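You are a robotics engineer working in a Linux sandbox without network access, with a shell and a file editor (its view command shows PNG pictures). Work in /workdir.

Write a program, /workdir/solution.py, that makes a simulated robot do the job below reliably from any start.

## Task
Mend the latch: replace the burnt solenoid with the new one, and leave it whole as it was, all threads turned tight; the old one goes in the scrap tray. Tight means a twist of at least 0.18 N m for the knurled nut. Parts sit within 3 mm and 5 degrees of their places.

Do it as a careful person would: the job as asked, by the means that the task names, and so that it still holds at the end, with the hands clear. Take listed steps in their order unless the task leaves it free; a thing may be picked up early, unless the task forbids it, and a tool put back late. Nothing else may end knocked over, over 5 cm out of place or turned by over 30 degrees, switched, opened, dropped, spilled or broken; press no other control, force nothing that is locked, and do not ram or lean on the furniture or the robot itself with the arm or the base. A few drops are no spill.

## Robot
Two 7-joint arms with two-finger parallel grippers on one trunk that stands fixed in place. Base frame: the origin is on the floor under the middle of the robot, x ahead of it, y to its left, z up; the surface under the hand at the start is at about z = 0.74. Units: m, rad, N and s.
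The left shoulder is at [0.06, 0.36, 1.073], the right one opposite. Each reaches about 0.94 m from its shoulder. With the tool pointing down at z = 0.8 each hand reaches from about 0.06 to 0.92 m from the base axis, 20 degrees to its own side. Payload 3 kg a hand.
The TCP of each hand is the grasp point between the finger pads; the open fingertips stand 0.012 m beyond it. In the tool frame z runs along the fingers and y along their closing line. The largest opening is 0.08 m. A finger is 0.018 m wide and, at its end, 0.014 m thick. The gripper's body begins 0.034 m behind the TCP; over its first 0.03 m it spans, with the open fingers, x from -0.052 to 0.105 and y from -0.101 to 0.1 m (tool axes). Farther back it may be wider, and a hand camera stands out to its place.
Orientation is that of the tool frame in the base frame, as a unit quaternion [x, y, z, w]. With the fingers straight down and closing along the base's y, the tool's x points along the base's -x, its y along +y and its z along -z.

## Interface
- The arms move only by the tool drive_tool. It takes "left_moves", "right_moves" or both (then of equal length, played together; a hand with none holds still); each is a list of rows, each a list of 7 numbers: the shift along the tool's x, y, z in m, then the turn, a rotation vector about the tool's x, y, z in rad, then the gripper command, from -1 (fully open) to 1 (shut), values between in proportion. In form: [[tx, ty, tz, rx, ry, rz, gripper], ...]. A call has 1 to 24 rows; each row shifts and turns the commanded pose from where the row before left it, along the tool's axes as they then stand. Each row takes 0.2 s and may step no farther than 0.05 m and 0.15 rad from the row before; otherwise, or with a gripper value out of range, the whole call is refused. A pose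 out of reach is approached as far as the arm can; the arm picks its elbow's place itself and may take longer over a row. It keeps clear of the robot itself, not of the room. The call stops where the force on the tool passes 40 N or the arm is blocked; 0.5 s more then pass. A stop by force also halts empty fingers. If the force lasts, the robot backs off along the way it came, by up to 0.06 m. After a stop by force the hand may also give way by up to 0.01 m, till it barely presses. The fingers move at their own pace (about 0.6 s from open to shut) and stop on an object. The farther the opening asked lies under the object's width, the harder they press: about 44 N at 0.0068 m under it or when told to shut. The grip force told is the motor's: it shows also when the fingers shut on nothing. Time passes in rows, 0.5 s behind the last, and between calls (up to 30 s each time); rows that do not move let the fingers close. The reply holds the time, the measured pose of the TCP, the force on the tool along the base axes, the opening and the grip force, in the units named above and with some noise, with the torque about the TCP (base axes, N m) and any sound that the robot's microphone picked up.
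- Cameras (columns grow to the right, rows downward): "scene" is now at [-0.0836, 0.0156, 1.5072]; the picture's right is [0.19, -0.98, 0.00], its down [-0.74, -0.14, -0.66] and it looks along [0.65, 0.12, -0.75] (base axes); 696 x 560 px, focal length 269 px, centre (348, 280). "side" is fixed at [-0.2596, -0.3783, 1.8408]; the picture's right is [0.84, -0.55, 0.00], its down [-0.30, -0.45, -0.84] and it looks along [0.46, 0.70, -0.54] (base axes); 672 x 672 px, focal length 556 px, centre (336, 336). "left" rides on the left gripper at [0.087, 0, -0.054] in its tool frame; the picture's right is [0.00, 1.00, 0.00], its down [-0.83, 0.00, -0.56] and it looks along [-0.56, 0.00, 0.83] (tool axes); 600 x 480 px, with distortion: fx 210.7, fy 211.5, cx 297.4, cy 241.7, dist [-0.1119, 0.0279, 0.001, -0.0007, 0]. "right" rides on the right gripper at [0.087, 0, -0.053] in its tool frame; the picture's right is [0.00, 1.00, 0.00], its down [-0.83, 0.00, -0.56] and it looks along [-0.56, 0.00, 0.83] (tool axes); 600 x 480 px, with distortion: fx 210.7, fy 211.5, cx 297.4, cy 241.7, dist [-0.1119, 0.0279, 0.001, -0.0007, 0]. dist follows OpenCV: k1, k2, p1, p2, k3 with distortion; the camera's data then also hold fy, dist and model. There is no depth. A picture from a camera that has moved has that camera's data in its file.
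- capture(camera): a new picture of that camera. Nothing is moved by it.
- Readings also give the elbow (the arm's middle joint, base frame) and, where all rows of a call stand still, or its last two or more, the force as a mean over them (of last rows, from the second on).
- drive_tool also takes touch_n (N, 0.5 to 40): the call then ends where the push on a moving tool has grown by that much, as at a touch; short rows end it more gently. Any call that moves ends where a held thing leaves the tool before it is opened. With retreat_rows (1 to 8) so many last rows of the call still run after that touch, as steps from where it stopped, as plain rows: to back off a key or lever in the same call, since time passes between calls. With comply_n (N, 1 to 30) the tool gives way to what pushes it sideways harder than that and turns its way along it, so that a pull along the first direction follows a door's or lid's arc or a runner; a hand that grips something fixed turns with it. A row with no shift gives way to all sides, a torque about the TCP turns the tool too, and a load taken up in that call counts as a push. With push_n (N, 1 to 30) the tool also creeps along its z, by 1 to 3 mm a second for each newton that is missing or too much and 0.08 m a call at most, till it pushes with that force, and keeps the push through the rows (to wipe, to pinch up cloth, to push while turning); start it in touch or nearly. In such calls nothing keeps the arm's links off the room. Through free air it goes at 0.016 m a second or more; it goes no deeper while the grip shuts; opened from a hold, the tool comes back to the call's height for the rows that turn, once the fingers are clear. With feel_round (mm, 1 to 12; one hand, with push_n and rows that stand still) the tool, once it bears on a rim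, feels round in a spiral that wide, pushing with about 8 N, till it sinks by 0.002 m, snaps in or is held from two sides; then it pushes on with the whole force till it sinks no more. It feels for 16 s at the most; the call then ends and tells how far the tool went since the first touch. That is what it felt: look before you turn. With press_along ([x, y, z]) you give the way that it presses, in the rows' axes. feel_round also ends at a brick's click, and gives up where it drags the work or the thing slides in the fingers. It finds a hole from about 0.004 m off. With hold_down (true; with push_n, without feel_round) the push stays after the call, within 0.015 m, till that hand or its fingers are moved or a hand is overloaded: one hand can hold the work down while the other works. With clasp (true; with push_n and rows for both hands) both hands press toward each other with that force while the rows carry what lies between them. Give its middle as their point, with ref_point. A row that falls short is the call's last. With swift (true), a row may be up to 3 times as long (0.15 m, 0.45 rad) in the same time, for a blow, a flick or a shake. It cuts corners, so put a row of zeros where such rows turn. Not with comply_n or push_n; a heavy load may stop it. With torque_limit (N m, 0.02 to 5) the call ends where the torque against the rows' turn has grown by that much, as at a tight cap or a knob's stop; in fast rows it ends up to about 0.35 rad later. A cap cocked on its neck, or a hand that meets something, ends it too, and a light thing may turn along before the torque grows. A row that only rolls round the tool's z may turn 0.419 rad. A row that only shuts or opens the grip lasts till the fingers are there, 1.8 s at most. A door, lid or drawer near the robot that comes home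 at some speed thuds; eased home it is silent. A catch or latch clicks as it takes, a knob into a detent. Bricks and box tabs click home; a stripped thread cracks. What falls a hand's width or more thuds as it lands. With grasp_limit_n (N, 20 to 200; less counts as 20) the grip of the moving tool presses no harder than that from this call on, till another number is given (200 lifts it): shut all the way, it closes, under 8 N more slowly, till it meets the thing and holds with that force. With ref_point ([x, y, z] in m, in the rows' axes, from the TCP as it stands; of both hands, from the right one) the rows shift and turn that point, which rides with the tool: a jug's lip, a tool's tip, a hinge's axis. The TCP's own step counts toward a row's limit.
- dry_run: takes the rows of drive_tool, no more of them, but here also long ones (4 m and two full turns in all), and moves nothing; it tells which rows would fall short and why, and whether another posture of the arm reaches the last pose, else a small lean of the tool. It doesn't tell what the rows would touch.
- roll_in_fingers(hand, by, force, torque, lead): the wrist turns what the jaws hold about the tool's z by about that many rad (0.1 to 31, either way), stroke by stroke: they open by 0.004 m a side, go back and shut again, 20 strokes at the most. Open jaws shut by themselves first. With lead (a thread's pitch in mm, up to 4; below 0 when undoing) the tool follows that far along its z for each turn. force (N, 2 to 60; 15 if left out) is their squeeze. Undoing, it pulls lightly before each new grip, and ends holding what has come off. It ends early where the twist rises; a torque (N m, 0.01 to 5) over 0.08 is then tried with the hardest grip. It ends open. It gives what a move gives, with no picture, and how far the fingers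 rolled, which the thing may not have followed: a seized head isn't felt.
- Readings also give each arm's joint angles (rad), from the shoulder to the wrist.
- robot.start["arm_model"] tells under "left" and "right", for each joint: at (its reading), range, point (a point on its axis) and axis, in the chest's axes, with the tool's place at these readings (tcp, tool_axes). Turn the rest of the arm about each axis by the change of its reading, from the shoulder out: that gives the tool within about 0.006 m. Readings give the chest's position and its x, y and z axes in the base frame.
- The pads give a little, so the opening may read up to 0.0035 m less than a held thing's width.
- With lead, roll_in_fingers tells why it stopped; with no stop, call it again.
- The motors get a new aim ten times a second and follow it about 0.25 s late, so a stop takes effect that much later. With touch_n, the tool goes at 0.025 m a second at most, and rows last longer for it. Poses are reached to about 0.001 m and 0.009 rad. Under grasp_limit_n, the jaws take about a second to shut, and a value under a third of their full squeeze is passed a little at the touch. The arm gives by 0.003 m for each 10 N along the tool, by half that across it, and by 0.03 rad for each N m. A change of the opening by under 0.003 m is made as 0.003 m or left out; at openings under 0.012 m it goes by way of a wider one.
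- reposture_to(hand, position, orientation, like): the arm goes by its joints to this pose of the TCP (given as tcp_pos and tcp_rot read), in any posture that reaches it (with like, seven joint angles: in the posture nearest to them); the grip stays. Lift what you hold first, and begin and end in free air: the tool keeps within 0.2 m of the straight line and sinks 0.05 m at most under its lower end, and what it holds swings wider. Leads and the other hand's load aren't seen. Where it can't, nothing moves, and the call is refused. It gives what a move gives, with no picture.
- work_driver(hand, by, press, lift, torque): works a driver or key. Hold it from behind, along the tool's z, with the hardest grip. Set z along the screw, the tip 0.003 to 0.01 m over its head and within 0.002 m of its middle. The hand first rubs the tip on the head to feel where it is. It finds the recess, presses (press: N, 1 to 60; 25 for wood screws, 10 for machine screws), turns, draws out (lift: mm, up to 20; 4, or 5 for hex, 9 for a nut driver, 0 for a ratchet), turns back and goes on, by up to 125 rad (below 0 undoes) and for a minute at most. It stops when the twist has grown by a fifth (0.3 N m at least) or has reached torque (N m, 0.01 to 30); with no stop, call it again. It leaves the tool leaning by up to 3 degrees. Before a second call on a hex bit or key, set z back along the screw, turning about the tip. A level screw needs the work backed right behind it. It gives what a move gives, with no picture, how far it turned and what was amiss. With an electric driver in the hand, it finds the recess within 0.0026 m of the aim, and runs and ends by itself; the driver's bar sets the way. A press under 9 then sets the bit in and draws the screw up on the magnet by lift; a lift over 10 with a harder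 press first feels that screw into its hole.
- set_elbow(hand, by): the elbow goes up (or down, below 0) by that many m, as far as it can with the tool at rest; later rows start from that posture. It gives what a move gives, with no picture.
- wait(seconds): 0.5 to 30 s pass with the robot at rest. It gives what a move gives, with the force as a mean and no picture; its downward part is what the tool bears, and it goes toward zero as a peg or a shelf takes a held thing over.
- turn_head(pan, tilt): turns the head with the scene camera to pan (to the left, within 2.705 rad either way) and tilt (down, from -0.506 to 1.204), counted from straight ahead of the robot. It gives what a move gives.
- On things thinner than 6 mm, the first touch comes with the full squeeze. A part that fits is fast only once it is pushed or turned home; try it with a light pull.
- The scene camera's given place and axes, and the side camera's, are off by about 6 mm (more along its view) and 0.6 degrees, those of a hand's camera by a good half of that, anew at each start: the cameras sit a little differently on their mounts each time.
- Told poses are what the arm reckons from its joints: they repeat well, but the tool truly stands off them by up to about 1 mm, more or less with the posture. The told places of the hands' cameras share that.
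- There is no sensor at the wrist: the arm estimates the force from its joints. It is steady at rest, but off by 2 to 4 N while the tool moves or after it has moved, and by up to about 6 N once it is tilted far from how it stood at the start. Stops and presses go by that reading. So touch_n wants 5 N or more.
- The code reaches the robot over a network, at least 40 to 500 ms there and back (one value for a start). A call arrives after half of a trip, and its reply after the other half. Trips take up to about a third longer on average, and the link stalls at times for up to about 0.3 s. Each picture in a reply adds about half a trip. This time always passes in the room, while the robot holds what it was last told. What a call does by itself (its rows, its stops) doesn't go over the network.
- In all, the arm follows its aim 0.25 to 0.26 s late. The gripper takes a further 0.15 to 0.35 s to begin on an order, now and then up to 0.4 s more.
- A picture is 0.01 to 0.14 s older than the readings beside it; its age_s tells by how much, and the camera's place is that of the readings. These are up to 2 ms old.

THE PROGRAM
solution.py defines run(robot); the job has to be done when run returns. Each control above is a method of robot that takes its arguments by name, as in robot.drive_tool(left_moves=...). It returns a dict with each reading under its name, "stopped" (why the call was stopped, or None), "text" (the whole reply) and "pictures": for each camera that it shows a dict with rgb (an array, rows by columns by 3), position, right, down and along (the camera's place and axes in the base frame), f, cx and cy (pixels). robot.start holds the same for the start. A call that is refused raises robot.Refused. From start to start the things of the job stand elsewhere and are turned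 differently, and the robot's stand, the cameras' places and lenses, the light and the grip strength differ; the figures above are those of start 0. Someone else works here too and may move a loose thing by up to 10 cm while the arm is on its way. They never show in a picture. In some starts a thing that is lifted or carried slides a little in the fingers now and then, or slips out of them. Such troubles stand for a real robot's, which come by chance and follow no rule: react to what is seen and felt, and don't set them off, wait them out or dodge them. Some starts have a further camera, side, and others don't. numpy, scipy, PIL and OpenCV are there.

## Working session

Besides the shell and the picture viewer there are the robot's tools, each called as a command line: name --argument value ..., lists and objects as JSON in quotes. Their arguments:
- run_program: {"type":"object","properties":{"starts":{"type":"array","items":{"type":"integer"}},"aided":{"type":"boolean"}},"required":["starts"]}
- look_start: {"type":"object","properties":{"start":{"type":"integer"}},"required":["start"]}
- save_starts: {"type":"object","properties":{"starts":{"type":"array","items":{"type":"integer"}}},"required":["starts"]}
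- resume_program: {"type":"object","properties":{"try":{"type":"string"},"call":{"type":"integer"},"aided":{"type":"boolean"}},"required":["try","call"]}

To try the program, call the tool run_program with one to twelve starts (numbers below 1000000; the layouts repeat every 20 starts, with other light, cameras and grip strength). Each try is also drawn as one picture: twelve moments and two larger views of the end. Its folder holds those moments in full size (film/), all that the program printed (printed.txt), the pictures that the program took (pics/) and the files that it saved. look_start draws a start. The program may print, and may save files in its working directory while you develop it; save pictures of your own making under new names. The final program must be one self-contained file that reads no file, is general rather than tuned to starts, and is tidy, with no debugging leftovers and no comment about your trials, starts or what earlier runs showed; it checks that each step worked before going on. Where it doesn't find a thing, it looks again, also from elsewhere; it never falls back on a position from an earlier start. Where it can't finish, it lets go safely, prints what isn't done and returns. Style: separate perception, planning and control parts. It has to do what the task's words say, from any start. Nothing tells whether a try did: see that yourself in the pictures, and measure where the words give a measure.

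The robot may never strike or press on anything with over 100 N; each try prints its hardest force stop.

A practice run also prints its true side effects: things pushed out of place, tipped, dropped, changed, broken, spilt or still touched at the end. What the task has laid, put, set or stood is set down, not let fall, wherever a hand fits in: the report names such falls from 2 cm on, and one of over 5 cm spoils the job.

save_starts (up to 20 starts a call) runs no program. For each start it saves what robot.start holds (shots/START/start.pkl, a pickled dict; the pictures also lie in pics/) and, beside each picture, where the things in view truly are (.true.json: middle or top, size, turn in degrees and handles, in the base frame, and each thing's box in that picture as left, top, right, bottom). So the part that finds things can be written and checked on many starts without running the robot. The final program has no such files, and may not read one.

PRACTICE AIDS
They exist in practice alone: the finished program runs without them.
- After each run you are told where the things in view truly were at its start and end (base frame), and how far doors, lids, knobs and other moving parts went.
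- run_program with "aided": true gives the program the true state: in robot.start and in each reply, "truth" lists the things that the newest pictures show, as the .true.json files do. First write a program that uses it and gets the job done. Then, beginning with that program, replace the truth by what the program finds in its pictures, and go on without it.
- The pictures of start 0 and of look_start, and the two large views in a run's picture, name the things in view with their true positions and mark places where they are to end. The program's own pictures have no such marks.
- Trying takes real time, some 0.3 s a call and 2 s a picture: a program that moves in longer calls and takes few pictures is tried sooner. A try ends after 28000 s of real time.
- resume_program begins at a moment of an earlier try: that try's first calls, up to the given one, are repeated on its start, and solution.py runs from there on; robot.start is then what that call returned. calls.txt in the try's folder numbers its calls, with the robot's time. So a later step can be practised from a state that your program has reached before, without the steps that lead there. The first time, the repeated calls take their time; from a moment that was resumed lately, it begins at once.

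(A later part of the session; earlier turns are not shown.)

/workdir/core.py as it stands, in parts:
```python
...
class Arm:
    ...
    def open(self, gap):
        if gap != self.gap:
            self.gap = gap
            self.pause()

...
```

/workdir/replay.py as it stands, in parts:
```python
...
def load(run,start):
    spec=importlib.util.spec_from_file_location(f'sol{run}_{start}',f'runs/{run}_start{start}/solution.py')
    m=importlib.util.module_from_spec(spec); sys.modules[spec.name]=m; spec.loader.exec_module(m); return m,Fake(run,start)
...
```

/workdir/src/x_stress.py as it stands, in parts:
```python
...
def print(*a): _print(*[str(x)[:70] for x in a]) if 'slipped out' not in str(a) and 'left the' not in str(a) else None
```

```bash
cd /workdir && grep -n "scrap_old\|>> install" runs/026_start102/log.txt | head; python3 lv.py 026 102 0 440 | awk '/burnt|tray|scrap/{f=1} f' | head -70; cat runs/026_start102/printed.txt
```

```text
221:>> scrap_old
260:!! scrap_old the burnt solenoid has slipped out
265:>> scrap_old
366:!! scrap_old the tray does not stay in its place
387:>> scrap_old
431:!! scrap_old the left hand did not arrive (stopped in row 3 (left hand): the held thing left the tool; the commanded pose is now the measured one)
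437:>> scrap_old
534:!! scrap_old the left hand did not arrive (stopped in row 11 (left hand): the held thing left the tool; the commanded pose is now the measured one)
540:>> scrap_old
549:>> install new solenoid
>> pick burnt solenoid
 proper_grasp left [0,0,-24][0,0,180] w0.024 g0.042 True rest [0,0,0][0,0,0]
#139 l 1 G [0.3979,0.0127,0.7773] [-0.3,-0.3,-90.8] o 0.0235 41.7 
>> over_tray
INJECT burnt solenoid [ 0. 4. 74.]
#143 l 1 G [0.3938,0.0505,0.8263] [-0.3,-0.2,-80.8] o 0.0 29.5 
!! scrap_old the burnt solenoid has slipped out
 filled False
 find burnt solenoid [393.5,105.4,762.6][-4.2,-1.9,69.2]
 find burnt solenoid [392.7,104.2,763.4][4.4,-0.5,-110.5]
>> pick burnt solenoid
 righting_grasp left [0,0,-16][0,0,0] w0.024 g0.036 False rest [0,0,0][0,0,0]
#177 l 1 G [0.3916,0.1049,0.7795] [4.3,-0.5,-110.5] o 0.0238 41.8 
 parking_place [338.2,-69.7,740][0,0,179.5]
>> set_down
#180 l 20 T8.0 [0.3378,-0.0704,0.7556] [0.1,0.0,179.7] o 0.0238 41.9 TOUCH
 find burnt solenoid [338.5,-71.9,740][0,0,-0.7]
>> pick burnt solenoid
 proper_grasp left [0,0,-24][0,0,0] w0.024 g0.042 True rest [0,0,0][0,0,0]
#201 l 1 G [0.3385,-0.0714,0.7639] [-0.3,-0.2,-1.3] o 0.0235 42.3 
>> over_tray
!! scrap_old the tray does not stay in its place
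 in_fingers SLID [0,0,-24][0,0,-0] -> [1.4,-0,-24.9][0,-5.2,-0.1]
 parking_place [338.2,-69.7,740][0,0,-0.5]
>> set_down
#209 l 20 T8.0 [0.3397,-0.0698,0.7656] [-0.2,5.2,-0.8] o 0.0235 41.6 TOUCH
 filled False
 find burnt solenoid [340.7,-71.4,740][0,0,-1.4]
>> pick burnt solenoid
 proper_grasp left [0,0,-24][0,0,0] w0.024 g0.042 True rest [0,0,0][0,0,0]
#235 l 1 G [0.3401,-0.0718,0.7644] [0.0,-0.1,-1.1] o 0.0232 41.6 
>> over_tray
#237 l 18 T15.0 [0.3476,-0.0184,0.8043] [-0.3,0.2,12.5] o 0.0 28.8 SLIP
!! scrap_old the left hand did not arrive (stopped in row 3 (left hand): the held thing left the tool; the commanded pose is now the measured one)
 filled False
 find burnt solenoid None
 find burnt solenoid [316.2,0.4,740][0,0,65.4]
 find burnt solenoid [317.1,-1.5,740][0,0,-115.4]
>> pick burnt solenoid
 proper_grasp left [0,0,-24][0,0,0] w0.024 g0.042 True rest [0,0,0][0,0,0]
#286 l 1 G [0.3174,-0.0009,0.7641] [0.1,-0.1,-115.3] o 0.0235 42.0 
>> over_tray
#288 l 13 T15.0 [0.37,0.1725,0.805] [-0.2,-0.1,-112.2] o 0.0049 41.9 SLIP
!! scrap_old the left hand did not arrive (stopped in row 11 (left hand): the held thing left the tool; the commanded pose is now the measured one)
 filled True
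 find new solenoid [462.9,-103.6,740][0,0,-16.7]
>> pick new solenoid
 proper_grasp right [0,0,-24][0,0,0] w0.024 g0.042 True rest [0,0,0][0,0,0]
#314 r 1 G [0.4627,-0.1039,0.7643] [0.0,0.5,-16.8] o 0.0235 41.8 
>> insert
INJECT new solenoid [-71. -9. 43.]
#318 r 1 G [0.4068,-0.0207,0.7957] [0.3,-0.1,75.0] o 0.0 29.7 
!! install the new solenoid has slipped out
 find new solenoid [403.4,-68.6,745.8][-4.2,11.5,-117.1]
 find new solenoid [403.9,-68.2,746.2][-5.1,12.3,-116.8]
>> pick new solenoid
 righting_grasp right [-0,-0,-16][0,0,-180] w0.024 g0.036 False rest [0,0,0][0,0,-180]
#345 r 1 G [0.4037,-0.0721,0.7615] [5.3,-12.3,63.0] o 0.0238 42.2 
 parking_place [458.2,-99.7,740][0,0,-135.5]
>> set_down
#348 r 10 T8.0 [0.4583,-0.0994,0.7563] [-0.2,-0.2,44.4] o 0.0238 41.7 TOUCH
 find new solenoid [458.7,-100.5,740][0,0,-136.7]
>> pick new solenoid
 proper_grasp right [0,0,-24][0,0,0] w0.024 g0.042 True rest [0,0,0][0,0,0]
#366 r 1 G [0.4589,-0.0998,0.7641] [-0.5,0.1,43.6] o 0.0232 41.8 
>> insert
INJECT new solenoid [-83. -16. 43.]
#370 r 1 G [0.4134,-0.0317,0.7949] [-0.2,0.3,77.3] o 0.0 29.8 
!! install the new solenoid has slipped out
 find new solenoid [412.3,-64.1,746.5][-7,12.4,-121.9]
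the right hand did not arrive (stopped in row 6 (right hand): the forc
the tray does not stay in its place; trying again
The latch is mended, and the burnt solenoid lies in the scrap tray.
```

View /workdir/runs/026_start102/film.png

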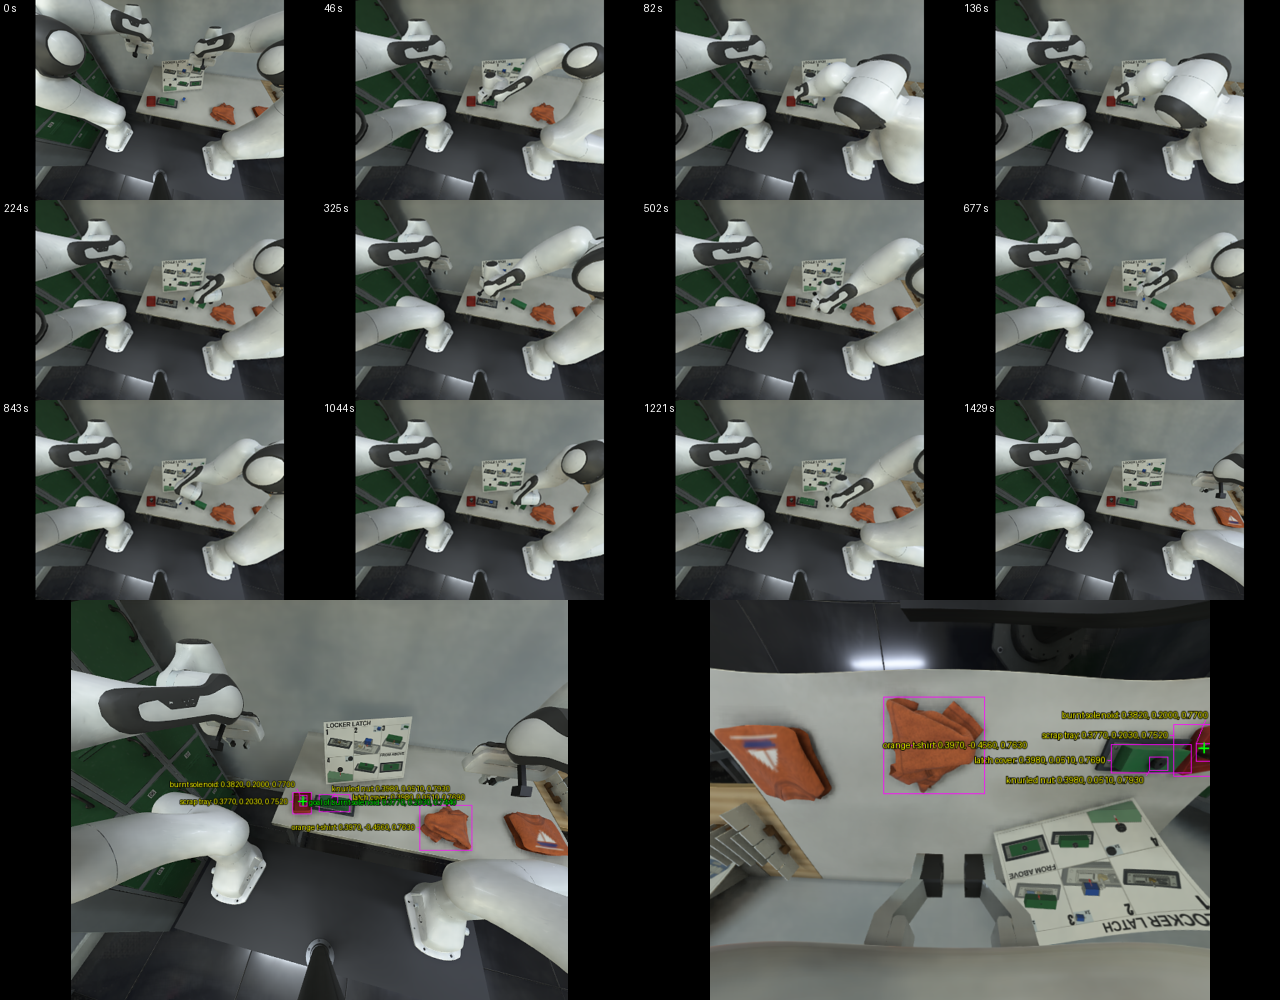

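```bash
cd /workdir && python3 lv.py 026 102 200 212 vp; python3 lv.py 026 102 286 296 vp; cat v.py; grep -n "capture" runs/026_start102/log.txt | awk -F'[#\\ ]' '$2>200 && $2<300 {printf "%s ", $2}'
```

```text
#200 l 9 T8.0 [0.3386,-0.0716,0.7642] [-0.3,-0.2,-1.3] o 0.0418 0.1 
#201 l 1 G [0.3385,-0.0714,0.7639] [-0.3,-0.2,-1.3] o 0.0235 42.3 
 TRUTH {'burnt s': ([0.332,-0.071,0.752],-1,90)}
#202 l 8 [0.3384,-0.0714,0.8034] [-0.3,-0.2,-1.1] o 0.0235 42.2 
 TRUTH {'burnt s': ([0.332,-0.071,0.792],-1,90)}
>> over_tray
#203 l 18 T15.0 [0.3807,0.2028,0.8018] [0.0,0.4,68.0] o 0.0235 41.9 
 TRUTH {'burnt s': ([0.378,0.197,0.79],68,90)}
 TRUTH {'burnt s': ([0.378,0.197,0.791],68,90)}
 fit red [378.8,202.6,740][0,0,13.6] -> [378.3,202.2,740][0,0,13.7] sup 0.48
 fit red [377.5,199.3,740][0,0,15] -> [378.3,202.2,740][0,0,13.7] sup 0.50
!! scrap_old the tray does not stay in its place
>> let_go
#205 l 1 [0.3806,0.2029,0.8028] [0.0,0.4,68.0] o 0.0235 41.4 
#206 l 4 [0.3807,0.2032,0.8171] [0.0,0.4,68.0] o 0.0235 42.0 
 TRUTH {'burnt s': ([0.378,0.197,0.805],68,90)}
 fit brown [381.3,202.9,817.2][-0.1,0.5,68.1] -> [381,202.2,816.2][-0.1,-4.7,68] sup 0.83
 fit brown [381.3,202.8,809.2][-0.1,0.5,68.1] -> [381.4,203.1,815.6][-0.1,-5.2,68] sup 0.83
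 fit brown [381.3,202.7,801.2][-0.1,0.5,68.1] -> [378.1,202.9,799.2][-0.1,-1.5,67.9] sup 0.11
 in_fingers SLID [0,0,-24][0,0,-0] -> [1.4,-0,-24.9][0,-5.2,-0.1]
 parking_place [338.2,-69.7,740][0,0,-0.5]
>> set_down
#208 l 16 T15.0 [0.3393,-0.0696,0.8041] [-0.0,5.2,-0.9] o 0.0235 42.0 
 TRUTH {'burnt s': ([0.332,-0.069,0.793],-1,90)}
#209 l 20 T8.0 [0.3397,-0.0698,0.7656] [-0.2,5.2,-0.8] o 0.0235 41.6 TOUCH
 TRUTH {'burnt s': ([0.332,-0.069,0.754],-1,90)}
#210 l 1 [0.3397,-0.0698,0.7656] [-0.2,5.2,-0.8] o 0.0415 0.0 
 TRUTH {'burnt s': ([0.334,-0.069,0.752],-1,90)}
#211 l 2 [0.3394,-0.0693,0.7915] [-0.2,5.2,-0.8] o 0.0415 0.0 
#212 l 1 [0.3394,-0.0693,0.7915] [-0.2,5.2,-0.8] o 0.0534 0.0 
#286 l 1 G [0.3174,-0.0009,0.7641] [0.1,-0.1,-115.3] o 0.0235 42.0 
 TRUTH {'burnt s': ([0.315,-0.006,0.752],65,180)}
#287 l 8 [0.3174,-0.001,0.8035] [0.0,0.0,-115.3] o 0.0235 42.3 
 TRUTH {'burnt s': ([0.315,-0.006,0.791],65,180)}
>> over_tray
#288 l 13 T15.0 [0.37,0.1725,0.805] [-0.2,-0.1,-112.2] o 0.0049 41.9 SLIP
 TRUTH {'burnt s': ([0.376,0.186,0.773],64,116)}
!! scrap_old the left hand did not arrive (stopped in row 11 (left hand): the held thing left the tool; the commanded pose is now the measured one)
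>> let_go
#289 l 1 [0.37,0.1725,0.805] [-0.2,-0.1,-112.2] o 0.0049 42.1 
#290 l 1 [0.37,0.1725,0.805] [-0.2,-0.1,-112.2] o 0.0168 0.1 
 TRUTH {'burnt s': ([0.382,0.2,0.77],-147,90)}
#291 l 4 [0.3701,0.1722,0.8494] [-0.2,-0.1,-112.2] o 0.0168 0.0 
>> scrap_old
>> look_in_tray
#292 l 1 [0.3701,0.1721,0.8494] [-0.2,-0.1,-112.2] o 0.08 0.1 
#293 l 13 [0.3794,0.2022,0.8475] [0.1,-0.2,153.7] o 0.08 0.1 
 fit red [378.7,202.6,740][0,0,13.4] -> [378.7,203.7,740][0,0,13.6] sup 0.79
 colour_share scrap tray 0.80
 fit red [378.8,203.6,740][0,0,15] -> [378.7,203.7,740][0,0,13.6] sup 0.79
 filled True
>> install new solenoid
>> locate new solenoid
#295 l 13 [0.3696,0.3013,0.9629] [0.2,0.0,-102.9] o 0.08 0.2 
#296 l 13 [0.3606,0.4008,1.0781] [-0.3,-0.1,0.2] o 0.08 0.1 
# v.py run start cols scale n1 n2 ...
import sys
from dbg import *
L=loadlog(sys.argv[1],int(sys.argv[2])); sc=float(sys.argv[4])
ims=[]
for n in sys.argv[5:]:
    v=logview(L,int(n)); v.hides=[]; im=draw(v,[],sc=1); im=cv2.resize(im,(int(600*sc),int(480*sc)),interpolation=cv2.INTER_CUBIC if sc>1 else cv2.INTER_AREA); cv2.putText(im,n,(5,20),0,0.7,(0,255,255),2); ims.append(im)
sheet(ims,int(sys.argv[3]))
204 207 216 219 221 223 225 243 246 248 250 252 255 257 259 261 263 265 267 269 272 274 276 278 294 299 awk: warning: regexp escape sequence `\ ' is not a known regexp operator
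```

```bash
cd /workdir && python3 v.py 026 102 2 1 204 207 294 216
```

```text
(no output)
```

View /workdir/tmp/a.png

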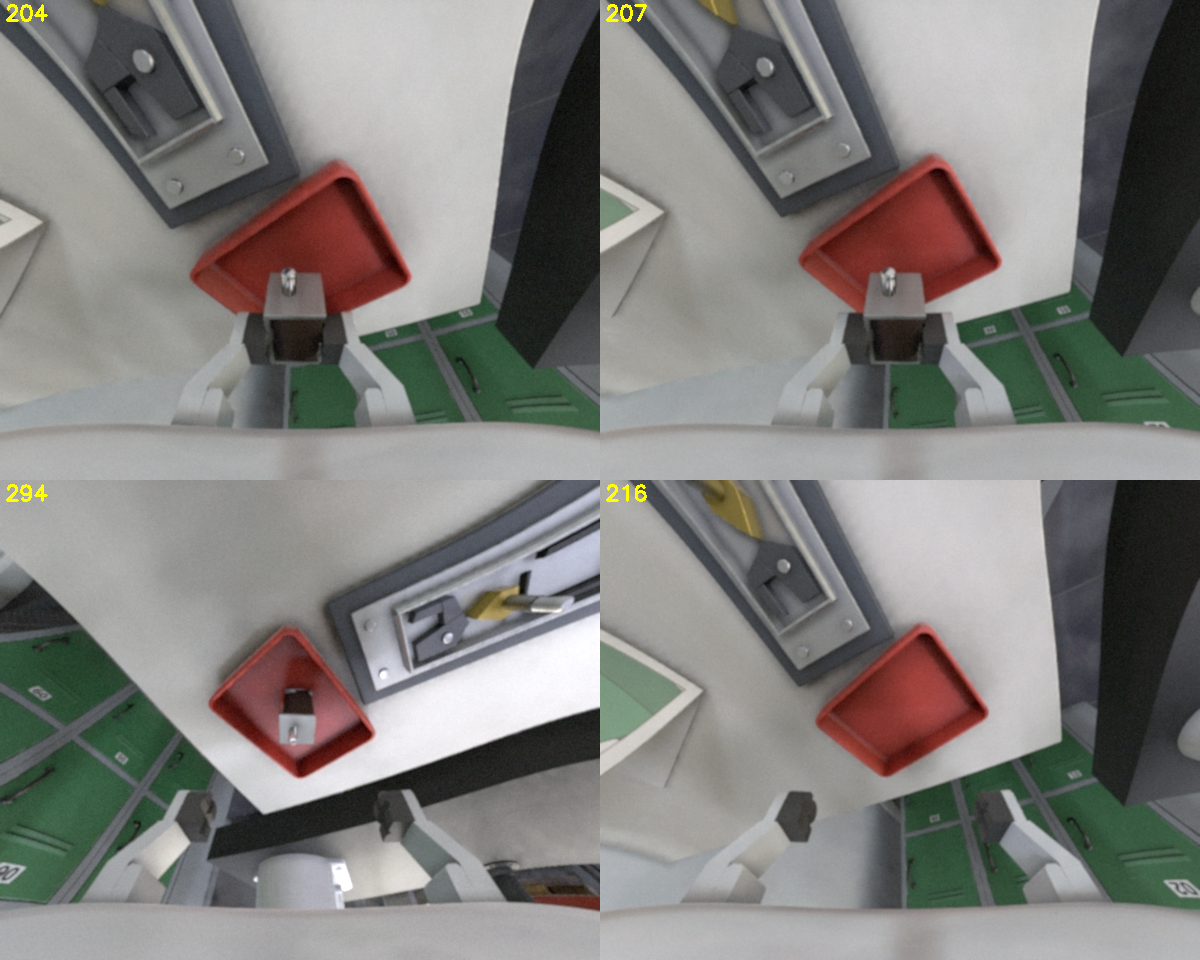

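```bash
cd /workdir && python3 lv.py 026 104 60 160 v | grep -v "^#.*r [0-9]* \[" | cut -c1-170 | head -70; grep -n -i "leaf" runs/026_start104/log.txt | head
```

```text
#64 r 1 G [0.4979,0.0011,0.8034] [0.0,0.3,-50.6] o 0.0244 33.1 
 TRUTH {'knurled': ([0.498,0.001,0.799],175,0)}
 TRUTH {'knurled': ([0.498,0.001,0.802],175,0)}
 TRUTH {'knurled': ([0.498,0.001,0.805],175,0)}
 TRUTH {'knurled': ([0.498,0.001,0.81],175,0)}
 parking_place [573.2,1.2,740][0,0,-180]
>> set_down
 TRUTH {'knurled': ([0.516,0.002,0.81],165,0)}
INJECT nut [ -0. -19. 70.]
 TRUTH {'knurled': ([0.516,0.002,0.793],165,0)}
#71 r 1 G [0.5168,0.0019,0.8145] [-0.1,0.0,-150.3] o 0.0 24.0 
!! take_off the nut has slipped out
>> let_go
>> take_off nut
>> locate nut
 find nut [516.2,2,784.1][0,-1,-33.8]
>> pick nut
 righting_grasp right [0,0,-17.5][0,0,0] w0.026 g0.04 False rest [0,0,0][0,0,0]
#87 r 9 T8.0 [0.5161,0.0025,0.8013] [0.0,-0.8,-33.9] o 0.0394 0.2 
#88 r 1 G [0.5161,0.0024,0.8013] [0.0,-0.8,-33.9] o 0.0241 32.0 
 TRUTH {'knurled': ([0.516,0.002,0.793],164,0)}
 TRUTH {'knurled': ([0.517,0.002,0.811],164,0)}
 parking_place [573.2,31.2,740][0,0,0]
>> set_down
 TRUTH {'knurled': ([0.527,0.008,0.811],170,0)}
INJECT nut [ 6. -28. 70.]
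 TRUTH {'knurled': ([0.664,0.005,0.75],-178,173)}
#92 r 1 G [0.5267,0.0075,0.8191] [-0.0,-0.8,-27.7] o 0.0 24.3 
 TRUTH {'knurled': ([0.662,0.008,0.748],-167,180)}
!! take_off the nut has slipped out
>> let_go
>> take_off nut
>> locate nut
#106 set_e r [0.5276,0.0074,0.8812] [-0.1,-0.1,-141.8] o 0.0798 0.0 
 find nut [663.1,8.6,756][180,0,176.3]
 find nut [662.5,8,756][180,0,10.7]
>> pick nut
 righting_grasp left [-1.4,-0,-3.5][149.2,41.6,138.1] w0.026 g0.04 False rest [-6.9,0,15.1][109.4,58.5,106.7]
#115 l 1 [0.3601,0.3999,1.0795] [0.0,0.1,0.1] o 0.04 0.1 
#117 repos r [0.3618,-0.4,1.0806] [0.1,0.2,-0.1] o 0.0798 0.0 
>> calibrate
#118 l 13 [0.4384,0.1743,0.9777] [-0.0,0.2,-101.9] o 0.04 0.1 
#119 l 12 [0.4988,0.0011,0.8996] [-0.0,-0.1,-179.5] o 0.04 0.1 
#121 l 13 [0.4984,0.0017,0.8711] [-0.3,-0.1,-77.7] o 0.04 0.0 
#122 l 12 [0.4993,0.0015,0.85] [-0.2,0.0,0.5] o 0.04 0.0 
#124 l 13 [0.5867,0.0044,0.8144] [-0.4,27.0,-75.1] o 0.04 0.0 
#125 l 13 [0.6599,0.0071,0.7851] [0.2,49.7,-138.9] o 0.04 0.1 
#126 l 2 [0.6603,0.0054,0.7852] [-0.4,50.0,-139.2] o 0.04 0.0 
#127 l 2 [0.6597,0.0056,0.7855] [0.1,50.4,-139.3] o 0.04 0.1 
#128 l 10 T8.0 [0.6596,0.0042,0.7642] [0.4,50.3,-139.2] o 0.04 0.2 TOUCH
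!! take_off the hand met something on its way to the nut
>> let_go
#129 l 1 [0.6596,0.0048,0.7644] [0.3,50.4,-139.3] o 0.0522 0.1 
 TRUTH {'leaflet': ([0.778,0.018,0.873],-80,0)}
#130 l 8 [0.6592,0.0047,0.85] [0.2,50.4,-139.4] o 0.0522 0.2 
>> take_off nut
>> locate nut
#131 l 24 [0.361,0.4013,1.0788] [0.0,-0.2,-0.1] o 0.0522 0.1 
#132 repos l [0.3612,0.4009,1.079] [0.1,-0.1,-0.2] o 0.0522 0.1 
 find nut [662.3,8.1,756][180,0,70.5]
>> pick nut
 righting_grasp right [3,-0,-1.7][-155,0,90] w0.026 g0.04 False rest [6.9,0,15.1][-100,0,90]
 TRUTH {'leaflet': ([0.779,0.018,0.873],-80,0)}
#146 r 10 T8.0 [0.66,0.0094,0.762] [0.7,-25.0,-20.0] o 0.0397 0.0 TOUCH
!! take_off the hand met something on its way to the nut
>> let_go
 TRUTH {'leaflet': ([0.781,0.022,0.873],-80,0)}
>> take_off nut
>> locate nut
 find nut [662.5,8,756][-180,0,-130.3]
6:      TRUTH {'leaflet': ([0.774, 0.021, 0.873], -80.0, 0)}
214:      TRUTH {'leaflet': ([0.778, 0.018, 0.873], -80.0, 0)}
238:      TRUTH {'leaflet': ([0.779, 0.018, 0.873], -80.0, 0)}
247:      TRUTH {'leaflet': ([0.781, 0.022, 0.873], -80.0, 0)}
277:      TRUTH {'knurled': ([0.663, 0.007, 0.748], -167.0, 179), 'leaflet': ([0.782, 0.022, 0.873], -80.0, 0)}
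```

```bash
cd /workdir && python3 lv.py 026 105 0 900 | grep -B22 -A14 "does not go into" | cut -c1-170
```

```text
INJECT new solenoid [-68. -1. 43.]
#167 r 1 G [0.3979,-0.1181,0.7959] [-0.1,-0.3,74.7] o 0.0 28.4 
!! install the new solenoid has slipped out
 find new solenoid [391.5,-158,747.5][-1.8,17.9,-101.1]
 find new solenoid [391.9,-157.7,747.7][-1.4,18.1,-100.6]
>> pick new solenoid
 righting_grasp right [-0,-0,-16][0,0,-180] w0.024 g0.036 False rest [0,0,0][0,0,-180]
#194 r 1 G [0.3915,-0.1631,0.7628] [1.3,-18.2,79.1] o 0.0238 37.1 
 parking_place [382.8,-199.6,740][0,0,-67.7]
>> set_down
#197 r 10 T8.0 [0.3828,-0.1995,0.7569] [0.2,-0.0,112.0] o 0.0238 37.0 TOUCH
 find new solenoid [382,-199.4,740][0,0,112.1]
>> pick new solenoid
 proper_grasp right [0,0,-24][0,0,0] w0.024 g0.042 True rest [0,0,0][0,0,0]
#215 r 1 G [0.3819,-0.1993,0.7641] [-0.2,0.1,112.4] o 0.0234 36.9 
>> insert
INJECT new solenoid [-58. 0. 43.]
#219 r 1 G [0.3973,-0.1077,0.7956] [-0.2,-0.0,89.8] o 0.0234 37.3 
 in_fingers SLID [0,0,-24][0,0,0] -> [-7.6,0.9,-26.2][0,21.3,0.1]
#226 r 8 T8.0 [0.3991,-0.09,0.7942] [-0.3,-21.8,89.7] o 0.0234 37.5 TOUCH
#227 r 7 T12 [0.399,-0.0906,0.7933] [-0.3,-21.8,89.7] o 0.0234 36.4 TOUCH
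#228 r 4 {'push_n': 9,'feel_round': 3} [0.3988,-0.0924,0.7861] [0.0,-22.0,90.0] o 0.0234 36.1 stopped in row 4 (right hand): it sank and bears again, or is held fro
!! install the new solenoid does not go into its place
 in_fingers SLID [-7.6,0.9,-26.2][0,21.3,0.1] -> [-10.2,-0.2,-26.7][0,28.7,0.1]
 parking_place [397.8,-199.6,740][0,0,89.8]
>> set_down
#234 r 20 T8.0 [0.3973,-0.2024,0.7699] [0.1,-28.9,89.8] o 0.0234 36.9 TOUCH
 find new solenoid [397,-193.6,740][0,0,90]
>> pick new solenoid
 proper_grasp right [0,0,-24][0,0,0] w0.024 g0.042 True rest [0,0,0][0,0,0]
#255 r 1 G [0.3969,-0.1935,0.7647] [0.0,-0.2,89.6] o 0.0234 37.2 
>> insert
 in_fingers same
#262 r 8 T8.0 [0.3979,-0.0877,0.7777] [-0.1,-0.2,90.1] o 0.0234 37.1 TOUCH
 find new solenoid [397.6,-87.2,753.4][-0.4,-0.1,90]
 find cover [543.8,-249.2,808][44.7,-90,0]
>> pick cover
```

```bash
cd /workdir && python3 lv.py 026 104 0 2000 vj | grep -v TRUTH | grep -n -B12 -A8 -m1 "other arm" | cut -c1-260
```

```text
333-#303 r 13 [0.3981,-0.3375,0.9572] [-0.1,-0.2,93.1] o 0.0798 0.0 [-0.1,-0.5,0.2,2.9,0.1,0.7,-1.6] 
334-#304 r 12 [0.361,-0.4001,1.0799] [0.1,-0.1,-0.2] o 0.0798 0.0 [-0.5,-0.9,0.3,2.7,0.3,1.2,-0.4] 
335-#305 repos r [0.3614,-0.4,1.0797] [0.1,-0.1,-0.2] o 0.0798 0.1 [0.2,-0.8,-0.3,2.7,-0.2,1.2,0.1] 
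336-#306 l 13 [0.397,0.0344,0.9245] [0.0,27.2,-73.7] o 0.04 0.1 [0.7,0.2,0.1,2.2,-0.2,1.2,-0.3] 
337-#307 l 13 [0.4305,-0.2746,0.7939] [-0.3,50.0,-136.8] o 0.04 0.1 [1.2,1.4,0.1,0.7,-0.8,1.6,-1.0] 
338-#308 l 2 [0.4298,-0.2753,0.7952] [-0.1,49.9,-136.6] o 0.04 0.1 [1.2,1.4,0.1,0.7,-0.8,1.6,-1.0] 
339-#309 l 2 [0.4292,-0.2754,0.7952] [0.2,50.3,-136.2] o 0.04 0.1 [1.2,1.4,0.0,0.7,-0.8,1.6,-0.9] 
340-#310 l 13 T8.0 [0.4295,-0.2734,0.757] [0.4,50.1,-136.1] o 0.04 0.1 [1.3,1.5,-0.3,0.5,-0.5,1.6,-1.0] 
341-#311 l 1 G [0.4295,-0.2735,0.7572] [0.4,50.1,-136.1] o 0.0241 32.9 [1.3,1.5,-0.3,0.5,-0.5,1.6,-1.0] 
342-#312 l 13 [0.4289,-0.2749,0.8185] [0.4,50.1,-136.1] o 0.0241 33.8 [1.3,1.3,-0.2,0.8,-0.6,1.5,-1.0] 
343- parking_place [469.1,-283,740.6][-0,-5,45]
344->> set_down
345:#313 l 11 T15.0 [0.437,-0.2762,0.8094] [0.1,33.4,-136.1] o 0.0241 33.3 [1.2,1.1,-0.1,1.0,-0.4,1.3,-1.0] left hand out of reach, approached as far as the arm can:row 3 (row 3: the arm would meet the other arm; short 
346-!! refit_nut the left hand did not arrive (it fell short)
347->> let_go
348-#314 l 1 [0.4372,-0.2761,0.8093] [0.1,33.5,-136.0] o 0.0241 33.1 [1.2,1.1,-0.1,1.0,-0.4,1.3,-1.0] 
349-#315 l 4 [0.4371,-0.2761,0.8119] [0.1,33.5,-136.0] o 0.0241 33.6 [1.2,1.1,-0.1,1.0,-0.4,1.3,-1.0] left hand out of reach, approached as far as the arm can:row 2 (row 2: the arm would meet the other arm; short 
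350-#316 l 4 [0.4371,-0.2761,0.8118] [0.1,33.5,-136.0] o 0.0241 32.7 [1.2,1.1,-0.1,1.0,-0.4,1.3,-1.0] left hand out of reach, approached as far as the arm can:row 1 (row 1: the arm would meet the other arm; short 
351-#317 l 24 T8.0 [0.4366,-0.2769,0.7608] [0.1,33.5,-136.0] o 0.0241 32.6 [1.2,1.2,-0.1,0.9,-0.4,1.2,-1.0] TOUCH
352-#318 l 1 [0.4366,-0.2768,0.7607] [0.1,33.5,-136.0] o 0.036 0.0 [1.2,1.2,-0.1,0.9,-0.4,1.2,-1.0] 
353-#319 l 8 [0.4363,-0.2768,0.8116] [0.1,33.5,-136.0] o 0.036 0.0 [1.2,1.1,-0.1,1.0,-0.5,1.3,-1.0] left hand out of reach, approached as far as the arm can:row 5 (row 5: the arm would meet the other arm; short 
```

```bash
cd /workdir && python3 lv.py 026 101 0 2000 vj | grep -v TRUTH | grep -B34 -A10 -m1 "fell short" | cut -c1-230
```

```text
#439 r 2 [0.4723,-0.342,0.7642] [-0.3,0.1,175.5] o 0.0245 38.8 [-1.1,0.7,0.9,2.5,-1.3,0.6,-2.1] 
>> catch_thread
>> insert
#440 r 21 [0.4273,-0.1944,0.8054] [-0.2,0.2,-159.1] o 0.0245 39.1 [-1.0,0.7,1.2,2.6,-1.2,0.7,-2.2] 
INJECT nut [-96. -30. 59.]
#441 r 1 [0.4273,-0.1945,0.8053] [-0.2,0.2,-159.3] o 0.0344 0.1 [-1.0,0.7,1.2,2.6,-1.2,0.7,-2.2] 
#442 r 1 G [0.4273,-0.1945,0.8053] [-0.2,0.2,-159.3] o 0.0 27.1 [-1.0,0.7,1.2,2.6,-1.2,0.7,-2.2] 
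!! refit_nut the nut has slipped out
>> let_go
#444 r 1 [0.4273,-0.1945,0.8053] [-0.2,0.2,-159.3] o 0.0 26.0 [-1.0,0.7,1.2,2.6,-1.2,0.7,-2.2] 
#445 r 1 [0.4273,-0.1945,0.8053] [-0.2,0.0,-159.3] o 0.0121 0.0 [-1.0,0.7,1.2,2.6,-1.2,0.7,-2.2] 
#446 r 4 [0.4274,-0.1941,0.8502] [-0.2,0.3,-159.6] o 0.0121 0.1 [-1.2,0.6,1.4,2.6,-1.1,0.7,-2.3] 
>> refit_nut
>> locate nut
#447 r 1 [0.4275,-0.1941,0.8501] [-0.2,0.3,-159.6] o 0.0797 0.2 [-1.2,0.6,1.4,2.6,-1.1,0.7,-2.3] 
#448 r 2 [0.4278,-0.1944,0.8704] [-0.2,0.3,-156.2] o 0.0797 0.0 [-1.2,0.6,1.5,2.6,-1.0,0.8,-2.4] 
#450 r 5 [0.4271,-0.1943,0.8704] [-0.5,-0.2,113.8] o 0.0797 0.0 [-1.2,0.3,1.5,2.7,-0.6,0.5,-1.1] 
#452 r 5 [0.4279,-0.1939,0.8705] [0.1,-0.2,23.8] o 0.0797 0.1 [-1.4,0.1,1.7,2.7,-0.2,0.4,0.1] 
#454 r 5 [0.4282,-0.1941,0.87] [0.2,-0.0,-66.2] o 0.0797 0.1 [-1.5,0.0,1.9,2.7,-0.1,0.4,1.6] 
#456 set_e r [0.4281,-0.1941,0.87] [0.2,-0.0,-65.9] o 0.0797 0.0 [-1.5,0.0,1.9,2.7,-0.1,0.4,1.6] right hand out of reach, approached as far as the arm can:row 1 
 find nut [432.9,-195.2,752.3][-0,-30,1.4]
>> pick nut
 righting_grasp right [-4.6,-0,-16.7][-10.3,-17.2,-148.4] w0.026 g0.04 False rest [0,0,0][0,0,-150]
#457 r 1 [0.4281,-0.1941,0.87] [0.2,-0.0,-65.9] o 0.0397 0.0 [-1.5,0.0,1.9,2.7,-0.1,0.4,1.6] 
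#458 r 16 [0.4246,-0.1988,0.8355] [-7.9,3.2,51.0] o 0.0397 0.1 [-1.7,-0.2,2.2,2.7,-0.1,0.3,-0.4] 
#459 r 15 [0.4219,-0.2042,0.8045] [-14.8,6.3,152.9] o 0.0397 0.1 [-2.7,-0.3,2.8,2.7,-1.1,-0.3,-1.4] 
#460 r 2 [0.4219,-0.2041,0.8035] [-14.7,6.3,153.3] o 0.0397 0.2 [-2.7,-0.3,2.8,2.7,-1.1,-0.3,-1.4] 
#461 r 2 [0.4208,-0.2048,0.8035] [-14.3,6.4,153.4] o 0.0397 0.2 [-2.7,-0.3,2.8,2.7,-1.1,-0.3,-1.4] 
#462 r 13 T8.0 [0.425,-0.1962,0.7679] [-14.2,6.2,153.4] o 0.0397 0.1 [-2.3,-0.5,2.5,2.7,-1.1,-0.4,-1.3] 
#463 r 1 G [0.425,-0.1962,0.768] [-14.3,6.5,153.4] o 0.026 39.4 [-2.3,-0.5,2.5,2.7,-1.1,-0.4,-1.3] 
#464 r 7 [0.4252,-0.1957,0.8013] [-14.6,6.5,153.3] o 0.026 39.0 [-2.4,-0.4,2.5,2.6,-1.4,-0.4,-1.1] 
 parking_place [472.4,-204.2,740][0,0,-15]
>> set_down
#465 r 7 T15.0 [0.4518,-0.2015,0.7813] [-6.1,-8.3,143.6] o 0.026 39.2 [-2.7,-0.6,2.8,2.1,-2.5,-0.6,0.3] right hand out of reach, approached as far as the arm can:row 5 (row 5: joint 3, 6 at its end (1 is at the sho 
!! refit_nut the right hand did not arrive (it fell short)
>> let_go
#466 r 1 [0.4517,-0.2013,0.7815] [-6.1,-8.3,143.6] o 0.026 39.2 [-2.7,-0.6,2.8,2.1,-2.5,-0.6,0.3] 
#467 r 4 [0.4502,-0.2023,0.7906] [-6.7,-8.1,143.7] o 0.026 39.5 [-2.7,-0.6,2.8,2.1,-2.5,-0.6,0.3] right hand out of reach, approached as far as the arm can:row 3 (row 3: joint 3, 6 at its end (1 is at the sho 
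 in_fingers same
 parking_place [472.4,-204.2,740][0,0,-15]
>> set_down
#469 r 3 T15.0 [0.4503,-0.2032,0.7892] [-6.8,-8.1,143.2] o 0.026 39.3 [-2.7,-0.6,2.8,2.1,-2.4,-0.6,0.3] right hand out of reach, approached as far as the arm can:row 1 (row 1: joint 3, 6 at its end (1 is at the sho 
#470 r 4 [0.4488,-0.2037,0.7981] [-6.8,-8.1,143.2] o 0.026 39.1 [-2.7,-0.6,2.9,2.1,-2.5,-0.6,0.3] right hand out of reach, approached as far as the arm can:row 3 (row 3: joint 3, 6 at its end (1 is at the sho 
 in_fingers same
 parking_place [472.4,-204.2,740][0,0,-15]
```

```bash
cd /workdir && for r in 024 025 026; do for d in runs/${r}_start*; do awk '/^>> /{ctx=$2} /fit red/{print ctx, $NF}' $d/log.txt; done; done | sort | awk '{a[$1]=a[$1]" "$2} END{for(k in a) print k, a[k]}'; echo; for c in blue green black; do echo $c; grep -h "fit $c" runs/02[456]_start*/log.txt | grep -v mount | awk '{print $NF}' | sort | awk '{a[NR]=$1} END{for(i=1;i<=NR;i+=int(NR/30)+1) printf "%s ",a[i]; print ""}'; done; grep -h "twist" runs/025_start*/log.txt | awk '{print $NF}' | sort -n | awk '{a[NR]=$1} END{for(i=1;i<=NR;i+=int(NR/20)+1) printf "%s ",a[i]; print a[NR]}'
```

```text
calibrate  0.29 0.44 0.44 0.45 0.52 0.55 0.55 0.58 0.58 0.59 0.59 0.62 0.62 0.63 0.63 0.63 0.63 0.63 0.63 0.69 0.69 0.69 0.69 0.71 0.71 0.72 0.72 0.73 0.73 0.73 0.73 0.74 0.75 0.75 0.75 0.77 0.77 0.77 0.82 0.82 0.83 0.83 0.87 0.88
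look_in_tray  0.43 0.46 0.49 0.49 0.50 0.51 0.53 0.54 0.54 0.55 0.55 0.56 0.58 0.60 0.61 0.61 0.62 0.62 0.62 0.62 0.63 0.63 0.65 0.65 0.65 0.67 0.68 0.68 0.68 0.68 0.68 0.68 0.70 0.71 0.71 0.73 0.73 0.74 0.74 0.74 0.75 0.75 0.75 0.75 0.76 0.76 0.78 0.79 0.79 0.79 0.79 0.80 0.80 0.81 0.81 0.81 0.83 0.83 0.86 0.86 0.86 0.86 0.88 0.88 0.88 0.88 0.90 0.90 0.92 0.92
over_tray  0.48 0.50 0.51 0.52 0.54 0.54 0.56 0.56 0.56 0.56 0.56 0.56 0.56 0.58 0.58 0.58 0.58 0.58 0.58 0.58 0.58 0.58 0.58 0.59 0.59 0.59 0.59 0.59 0.59 0.60 0.60 0.60 0.60 0.60 0.60 0.60 0.60 0.60 0.60 0.61 0.61 0.61 0.61 0.63 0.63 0.66 0.66 0.72

blue
0.00 0.13 0.25 0.47 0.61 0.67 0.75 0.81 0.84 0.86 0.89 0.89 0.91 0.92 0.94 0.95 0.96 0.97 0.97 0.99 1.00 1.00 1.00 1.00 1.00 1.00 1.00 1.00 1.00 
green
0.00 0.32 0.34 0.38 0.44 0.54 0.63 0.72 0.78 0.79 0.84 0.86 0.88 0.89 0.90 0.92 0.93 0.94 0.95 0.97 0.98 0.98 0.99 0.99 1.00 1.00 1.00 
black
0.00 0.00 0.00 0.00 0.04 0.10 0.11 0.14 0.18 0.27 0.38 0.45 0.52 0.60 0.64 0.65 0.79 0.80 0.86 0.86 0.88 0.90 0.90 0.93 0.95 1.00 
-0.766 -0.719 -0.564 -0.415 -0.363 -0.269 -0.222 -0.162 -0.026 0.086 0.241 0.515 0.782 0.836 0.852 0.859 0.88 0.887 0.897 2.281 2.585
```

```bash
cd /workdir && cat > jr.py <<'E'
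# jr.py run...   joint ranges per try, falls short
import sys,glob,pickle,numpy as np
for run in sys.argv[1:]:
  for d in sorted(glob.glob(f'runs/{run}_start*')):
    try: L=pickle.load(open(d+'/log.pkl','rb'))[1]
    except Exception: continue
    o=d[5:]
    for side in('right','left'):
        J=np.array([e[2][side+'_joint angles'] for e in L if side+'_joint angles' in e[2]])
        o+=f' | {side[0]} j1 {J[:,0].min():.1f},{J[:,0].max():.1f} j3 {J[:,2].min():.1f},{J[:,2].max():.1f} j5 {J[:,4].min():.1f},{J[:,4].max():.1f} j6 {J[:,5].min():.1f} j7 {J[:,6].min():.1f},{J[:,6].max():.1f}' if side=='right' else f' | l j3 {abs(J[:,2]).max():.1f} j6 {J[:,5].min():.1f}'
    print(o,'short',[n+1 for n,e in enumerate(L) if e[0]=='drive_tool' and any('reach' in k for k in e[2])][:5])
E
python3 jr.py 024 025; python3 - <<'E'
import pickle
s=pickle.load(open('/workdir/runs/026_start102/log.pkl','rb'))[0]
for j in s['arm_model']['right']['joints'] if isinstance(s['arm_model']['right'],dict) and 'joints' in s['arm_model']['right'] else [s['arm_model']['right']]: print(j)
E
```

```text
024_start1 | r j1 -0.6,1.1 j3 -0.3,1.1 j5 -1.1,0.3 j6 0.1 j7 -3.3,1.8 | l j3 0.3 j6 1.2 short []
024_start11 | r j1 -0.5,1.7 j3 -0.9,1.3 j5 -1.3,0.8 j6 0.1 j7 -3.2,2.0 | l j3 0.7 j6 0.0 short []
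024_start14 | r j1 -2.4,0.7 j3 -0.1,2.9 j5 -1.2,1.2 j6 0.4 j7 -3.5,1.9 | l j3 2.5 j6 0.6 short []
024_start3 | r j1 -0.3,1.5 j3 -0.6,0.9 j5 -1.0,0.6 j6 0.1 j7 -3.1,1.8 | l j3 0.6 j6 0.3 short []
024_start5 | r j1 -1.0,1.2 j3 -0.4,1.2 j5 -0.9,0.4 j6 0.1 j7 -3.0,1.7 | l j3 0.9 j6 0.2 short []
024_start7 | r j1 -0.4,1.1 j3 -0.5,1.1 j5 -0.9,0.2 j6 0.2 j7 -3.1,1.7 | l j3 0.8 j6 0.3 short []
025_start10 | r j1 -0.5,1.4 j3 -0.7,1.2 j5 -1.2,0.5 j6 0.1 j7 -3.1,1.9 | l j3 0.7 j6 0.1 short []
025_start12 | r j1 -0.2,1.3 j3 -0.5,0.9 j5 -1.0,0.5 j6 0.1 j7 -3.0,1.7 | l j3 0.8 j6 0.3 short []
025_start13 | r j1 -1.1,1.1 j3 -0.4,1.3 j5 -1.2,0.3 j6 0.2 j7 -3.0,1.9 | l j3 0.9 j6 0.3 short []
025_start15 | r j1 -0.6,1.1 j3 -0.6,1.2 j5 -1.2,0.4 j6 0.3 j7 -3.1,1.9 | l j3 0.8 j6 0.2 short []
025_start16 | r j1 -0.5,1.6 j3 -0.8,0.9 j5 -1.0,0.8 j6 0.2 j7 -3.1,1.7 | l j3 0.9 j6 0.2 short []
025_start17 | r j1 -0.3,1.5 j3 -0.7,1.3 j5 -1.2,0.7 j6 0.2 j7 -3.1,2.0 | l j3 0.8 j6 0.2 short []
025_start18 | r j1 -0.4,1.6 j3 -0.8,1.2 j5 -1.2,0.8 j6 0.1 j7 -3.3,1.9 | l j3 0.8 j6 0.2 short []
025_start19 | r j1 -0.4,1.5 j3 -0.7,1.0 j5 -0.9,0.7 j6 0.1 j7 -3.2,1.7 | l j3 0.6 j6 -0.0 short []
025_start2 | r j1 -0.8,1.3 j3 -0.4,1.2 j5 -1.2,0.5 j6 0.1 j7 -3.2,1.9 | l j3 0.7 j6 0.1 short []
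025_start4 | r j1 -0.9,1.5 j3 -0.9,1.1 j5 -1.1,0.8 j6 0.2 j7 -3.2,1.9 | l j3 0.8 j6 0.3 short []
025_start8 | r j1 -1.5,0.8 j3 -0.1,1.4 j5 -1.3,0.2 j6 0.0 j7 -3.1,2.1 | l j3 1.0 j6 0.2 short []
025_start9 | r j1 -2.4,0.8 j3 -0.1,2.9 j5 -1.2,1.2 j6 0.2 j7 -3.6,1.9 | l j3 2.4 j6 0.3 short []
{'at': [0.25028, 0.23283, 0.08029, 1.93382, -0.02251, 0.97616, 0.33982], 'range': [[-2.86234, 2.86234], [-1.72788, 1.72788], [-2.86234, 2.86234], [0.10472, 3.03687], [-2.86234, 2.86234], [-0.57596, 3.12414], [-3.64774, 2.07694]], 'point': [[0.06, -0.36, 0.0], [0.06, -0.36, 0.0], [0.1306, -0.3419, 0.3075], [0.2065, -0.3157, 0.2885], [0.5504, -0.1957, 0.1415], [0.5504, -0.1957, 0.1415], [0.6333, -0.1663, 0.0345]], 'axis': [[0.0, 0.0, 1.0], [-0.2476, 0.9689, 0.0], [0.2235, 0.0571, 0.973], [-0.3224, 0.9464, 0.0185], [0.7805, 0.2768, -0.5606], [-0.3344, 0.9424, -0.0002], [-0.0003, -0.0003, -1.0]], 'slides': [False, False, False, False, False, False, False], 'tcp': [0.6333, -0.1663, -0.0655], 'tool_axes': [[-1.0, -0.0011, 0.0003], [-0.0011, 1.0, -0.0003], [-0.0003, -0.0003, -1.0]]}
```

```bash
cd /workdir && cat dbg.py; cat t17.py | head -40
```

```text
from core import *
import pickle
def draw(view,scene,around=(),span=3,sc=2,crop=None,gain=150):
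    im=np.clip(255*(np.clip(view.image*gain/255,0,1))**0.75,0,255).astype(np.uint8)[:,:,::-1]
    im=cv2.resize(im,None,fx=sc,fy=sc,interpolation=cv2.INTER_CUBIC)
    P=lambda p:tuple(np.round((np.array(p)+0.5)*sc*16-8).astype(int).tolist())
    for s,pose in view.hides:
        pts,_=Solid('x',s.corners,0.002).outline(apply(np.linalg.inv(pose),view.eye))
        for p in view.pixels(apply(pose,pts)): cv2.circle(im,P(p),8,(255,128,0),-1,cv2.LINE_AA,4)
    if scene:
        pts,px,n,c=expected_edges(view,scene,around)
        for p in px: cv2.circle(im,P(p),12,(0,255,255),-1,cv2.LINE_AA,4)
        pts,px,n,c=match_edges(view,scene,around,span)
        for p in px: cv2.circle(im,P(p),10,(255,0,255),-1,cv2.LINE_AA,4)
    if crop: im=im[crop[1]*sc:crop[3]*sc,crop[0]*sc:crop[2]*sc]
    return np.ascontiguousarray(im)
def sheet(ims,cols,path='tmp/a.png'):
    ims=list(ims)
    while len(ims)%cols: ims.append(ims[0]*0)
    cv2.imwrite(path,np.vstack([np.hstack(ims[i:i+cols]) for i in range(0,len(ims),cols)]))
def old(path,opening=0.08,mount=None):
    p=pickle.load(open(path,'rb'));T=np.eye(4);T[:3,:3]=p['R'];T[:3,3]=p['tcp']
    v=View(p,placed(hand_solids(opening),T));v.tool=T;v.truth={x['name']:x for x in (p['truth'] or []) if 'centre' in x}
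    if mount is not None: v.pose=v.told@mount
    return v
def ps(P): return str(np.round(P[:3,3]*1000,2))+' '+str(np.round(np.degrees(Rotation.from_matrix(P[:3,:3]).as_euler('xyz')),2))
def load(run,s): return pickle.load(open(f'runs/{run}_start{s}/data.pkl','rb'))
def mk(d,mount=np.eye(4)):
    v=View(d['pic'],mount,d['c2h'],d['opening']);v.truth={x['name']:x for x in (d.get('truth') or []) if 'centre' in x};return v
def true_pose(T,z=None):
    c=np.array(T['centre'],float);a=np.radians(T['yaw'])
    if 'solenoid' in T['name']: c[:2]+=0.006*np.array([np.cos(a),np.sin(a)]);a+=np.pi
    return shift(c[0],c[1],T['foot_top_z'][0] if z is None else z,rz=a)
def draw_bench(v,B,truth=None):
    im=draw(v,[],sc=1)
    xs,ys=np.meshgrid(np.arange(0.1,1.1,0.003),np.arange(-0.7,0.6,0.003));pts=np.stack([xs.ravel(),ys.ravel(),xs.ravel()*0+TABLE+0.001],1)
    def dots(m,c):
        px=v.pixels(pts[m]);px=px[v.shows(px)].round().astype(int);im[px[:,1],px[:,0]]=c
    dots(abs(B.inset(pts))<0.0015,(0,255,255));dots(abs(depth_in(B.leaflet,pts))<0.0015,(255,0,255))
    for h in B.heaps: dots(abs(depth_in(h,pts+[0,0,0.02]))<0.0015,(0,255,0))
    return im
def loadlog(run,s):
    return pickle.load(open(f'runs/{run}_start{s}/log.pkl','rb'))
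def logview(L,n,mount=np.eye(4)):
    start,log=L; name,k,e=log[n-1]; cam=k['camera']; p=dict(e['pictures'][cam]); p['rgb']=cv2.imdecode(p['png'],1)
    if cam=='scene': return View(p)
    class R: pass
    R.start=start; a=Arm(R,cam)
    op=[x[2][cam+'_opening'] for x in log[:n] if cam+'_opening' in x[2]][-1]
    v=View(p,mount,a.camera_to_hand,op); v.truth={x['name']:x for x in (e.get('truth') or []) if 'centre' in x}; return v
def pp(xyz,rpy): 
    P=shift(*(np.array(xyz)/1000)); P[:3,:3]=Rotation.from_euler('xyz',rpy,degrees=True).as_matrix(); return P
from t12 import *
import re
def report(id,part,S,centre,t):
    t0=time.time(); P=S.find(np.array(centre))
    if P is None: print(id,'NONE'); return
    print(id,part.name[:5],f'tilt {np.degrees(lean(P)):.1f} true {t["tilt"]} d',np.round((part.middle(P)-t['centre'])*1e3,1),'low %.1f'%(1e3*(part.lowest(P)-TABLE)),'%.1fs'%(time.time()-t0),'sup %.2f'%S.fitted(P).support)
for c,bench in allcases():
    t=c['truth'][c['part']]; report(c['id'],c['P'],Study(c['views'],c['P'],scene_of(c),bench),np.array(t['centre'])+[0.03,0.02,0],t)
L=loadlog('021',6); mount=pp([0.6,0.5,1.9],[0.2,-0.5,0.7]); latch=pp([447.9,-48.1,740.2],[0,0,89.4]); ns=[]
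bench=B(np.array([[1,0,-1.0],[-1,0,0.2],[0,1,-0.4],[0,-1,-0.6]]),shift(0.8,0,TABLE))
for l in open('runs/021_start6/log.txt'):
    m=re.match(r'#(\d+) capture',l)
    if m: ns.append(int(m[1]))
    m=re.match(r'\s+find (new solenoid|cover|nut)',l)
    if m and ns[-1] in (124,146,166,640,648,674,827):
        part=PARTS[m[1]]; views=[logview(L,n,mount) for n in ns[-4:]]; t=views[0].truth[{NEW:'solenoid',COVER:'latch cover',NUT:'knurled nut'}[part]]
        report(ns[-1],part,Study(views,part,placed((*LATCH_BASE,LATCH_RIM),latch),bench),t['centre'],t)
```

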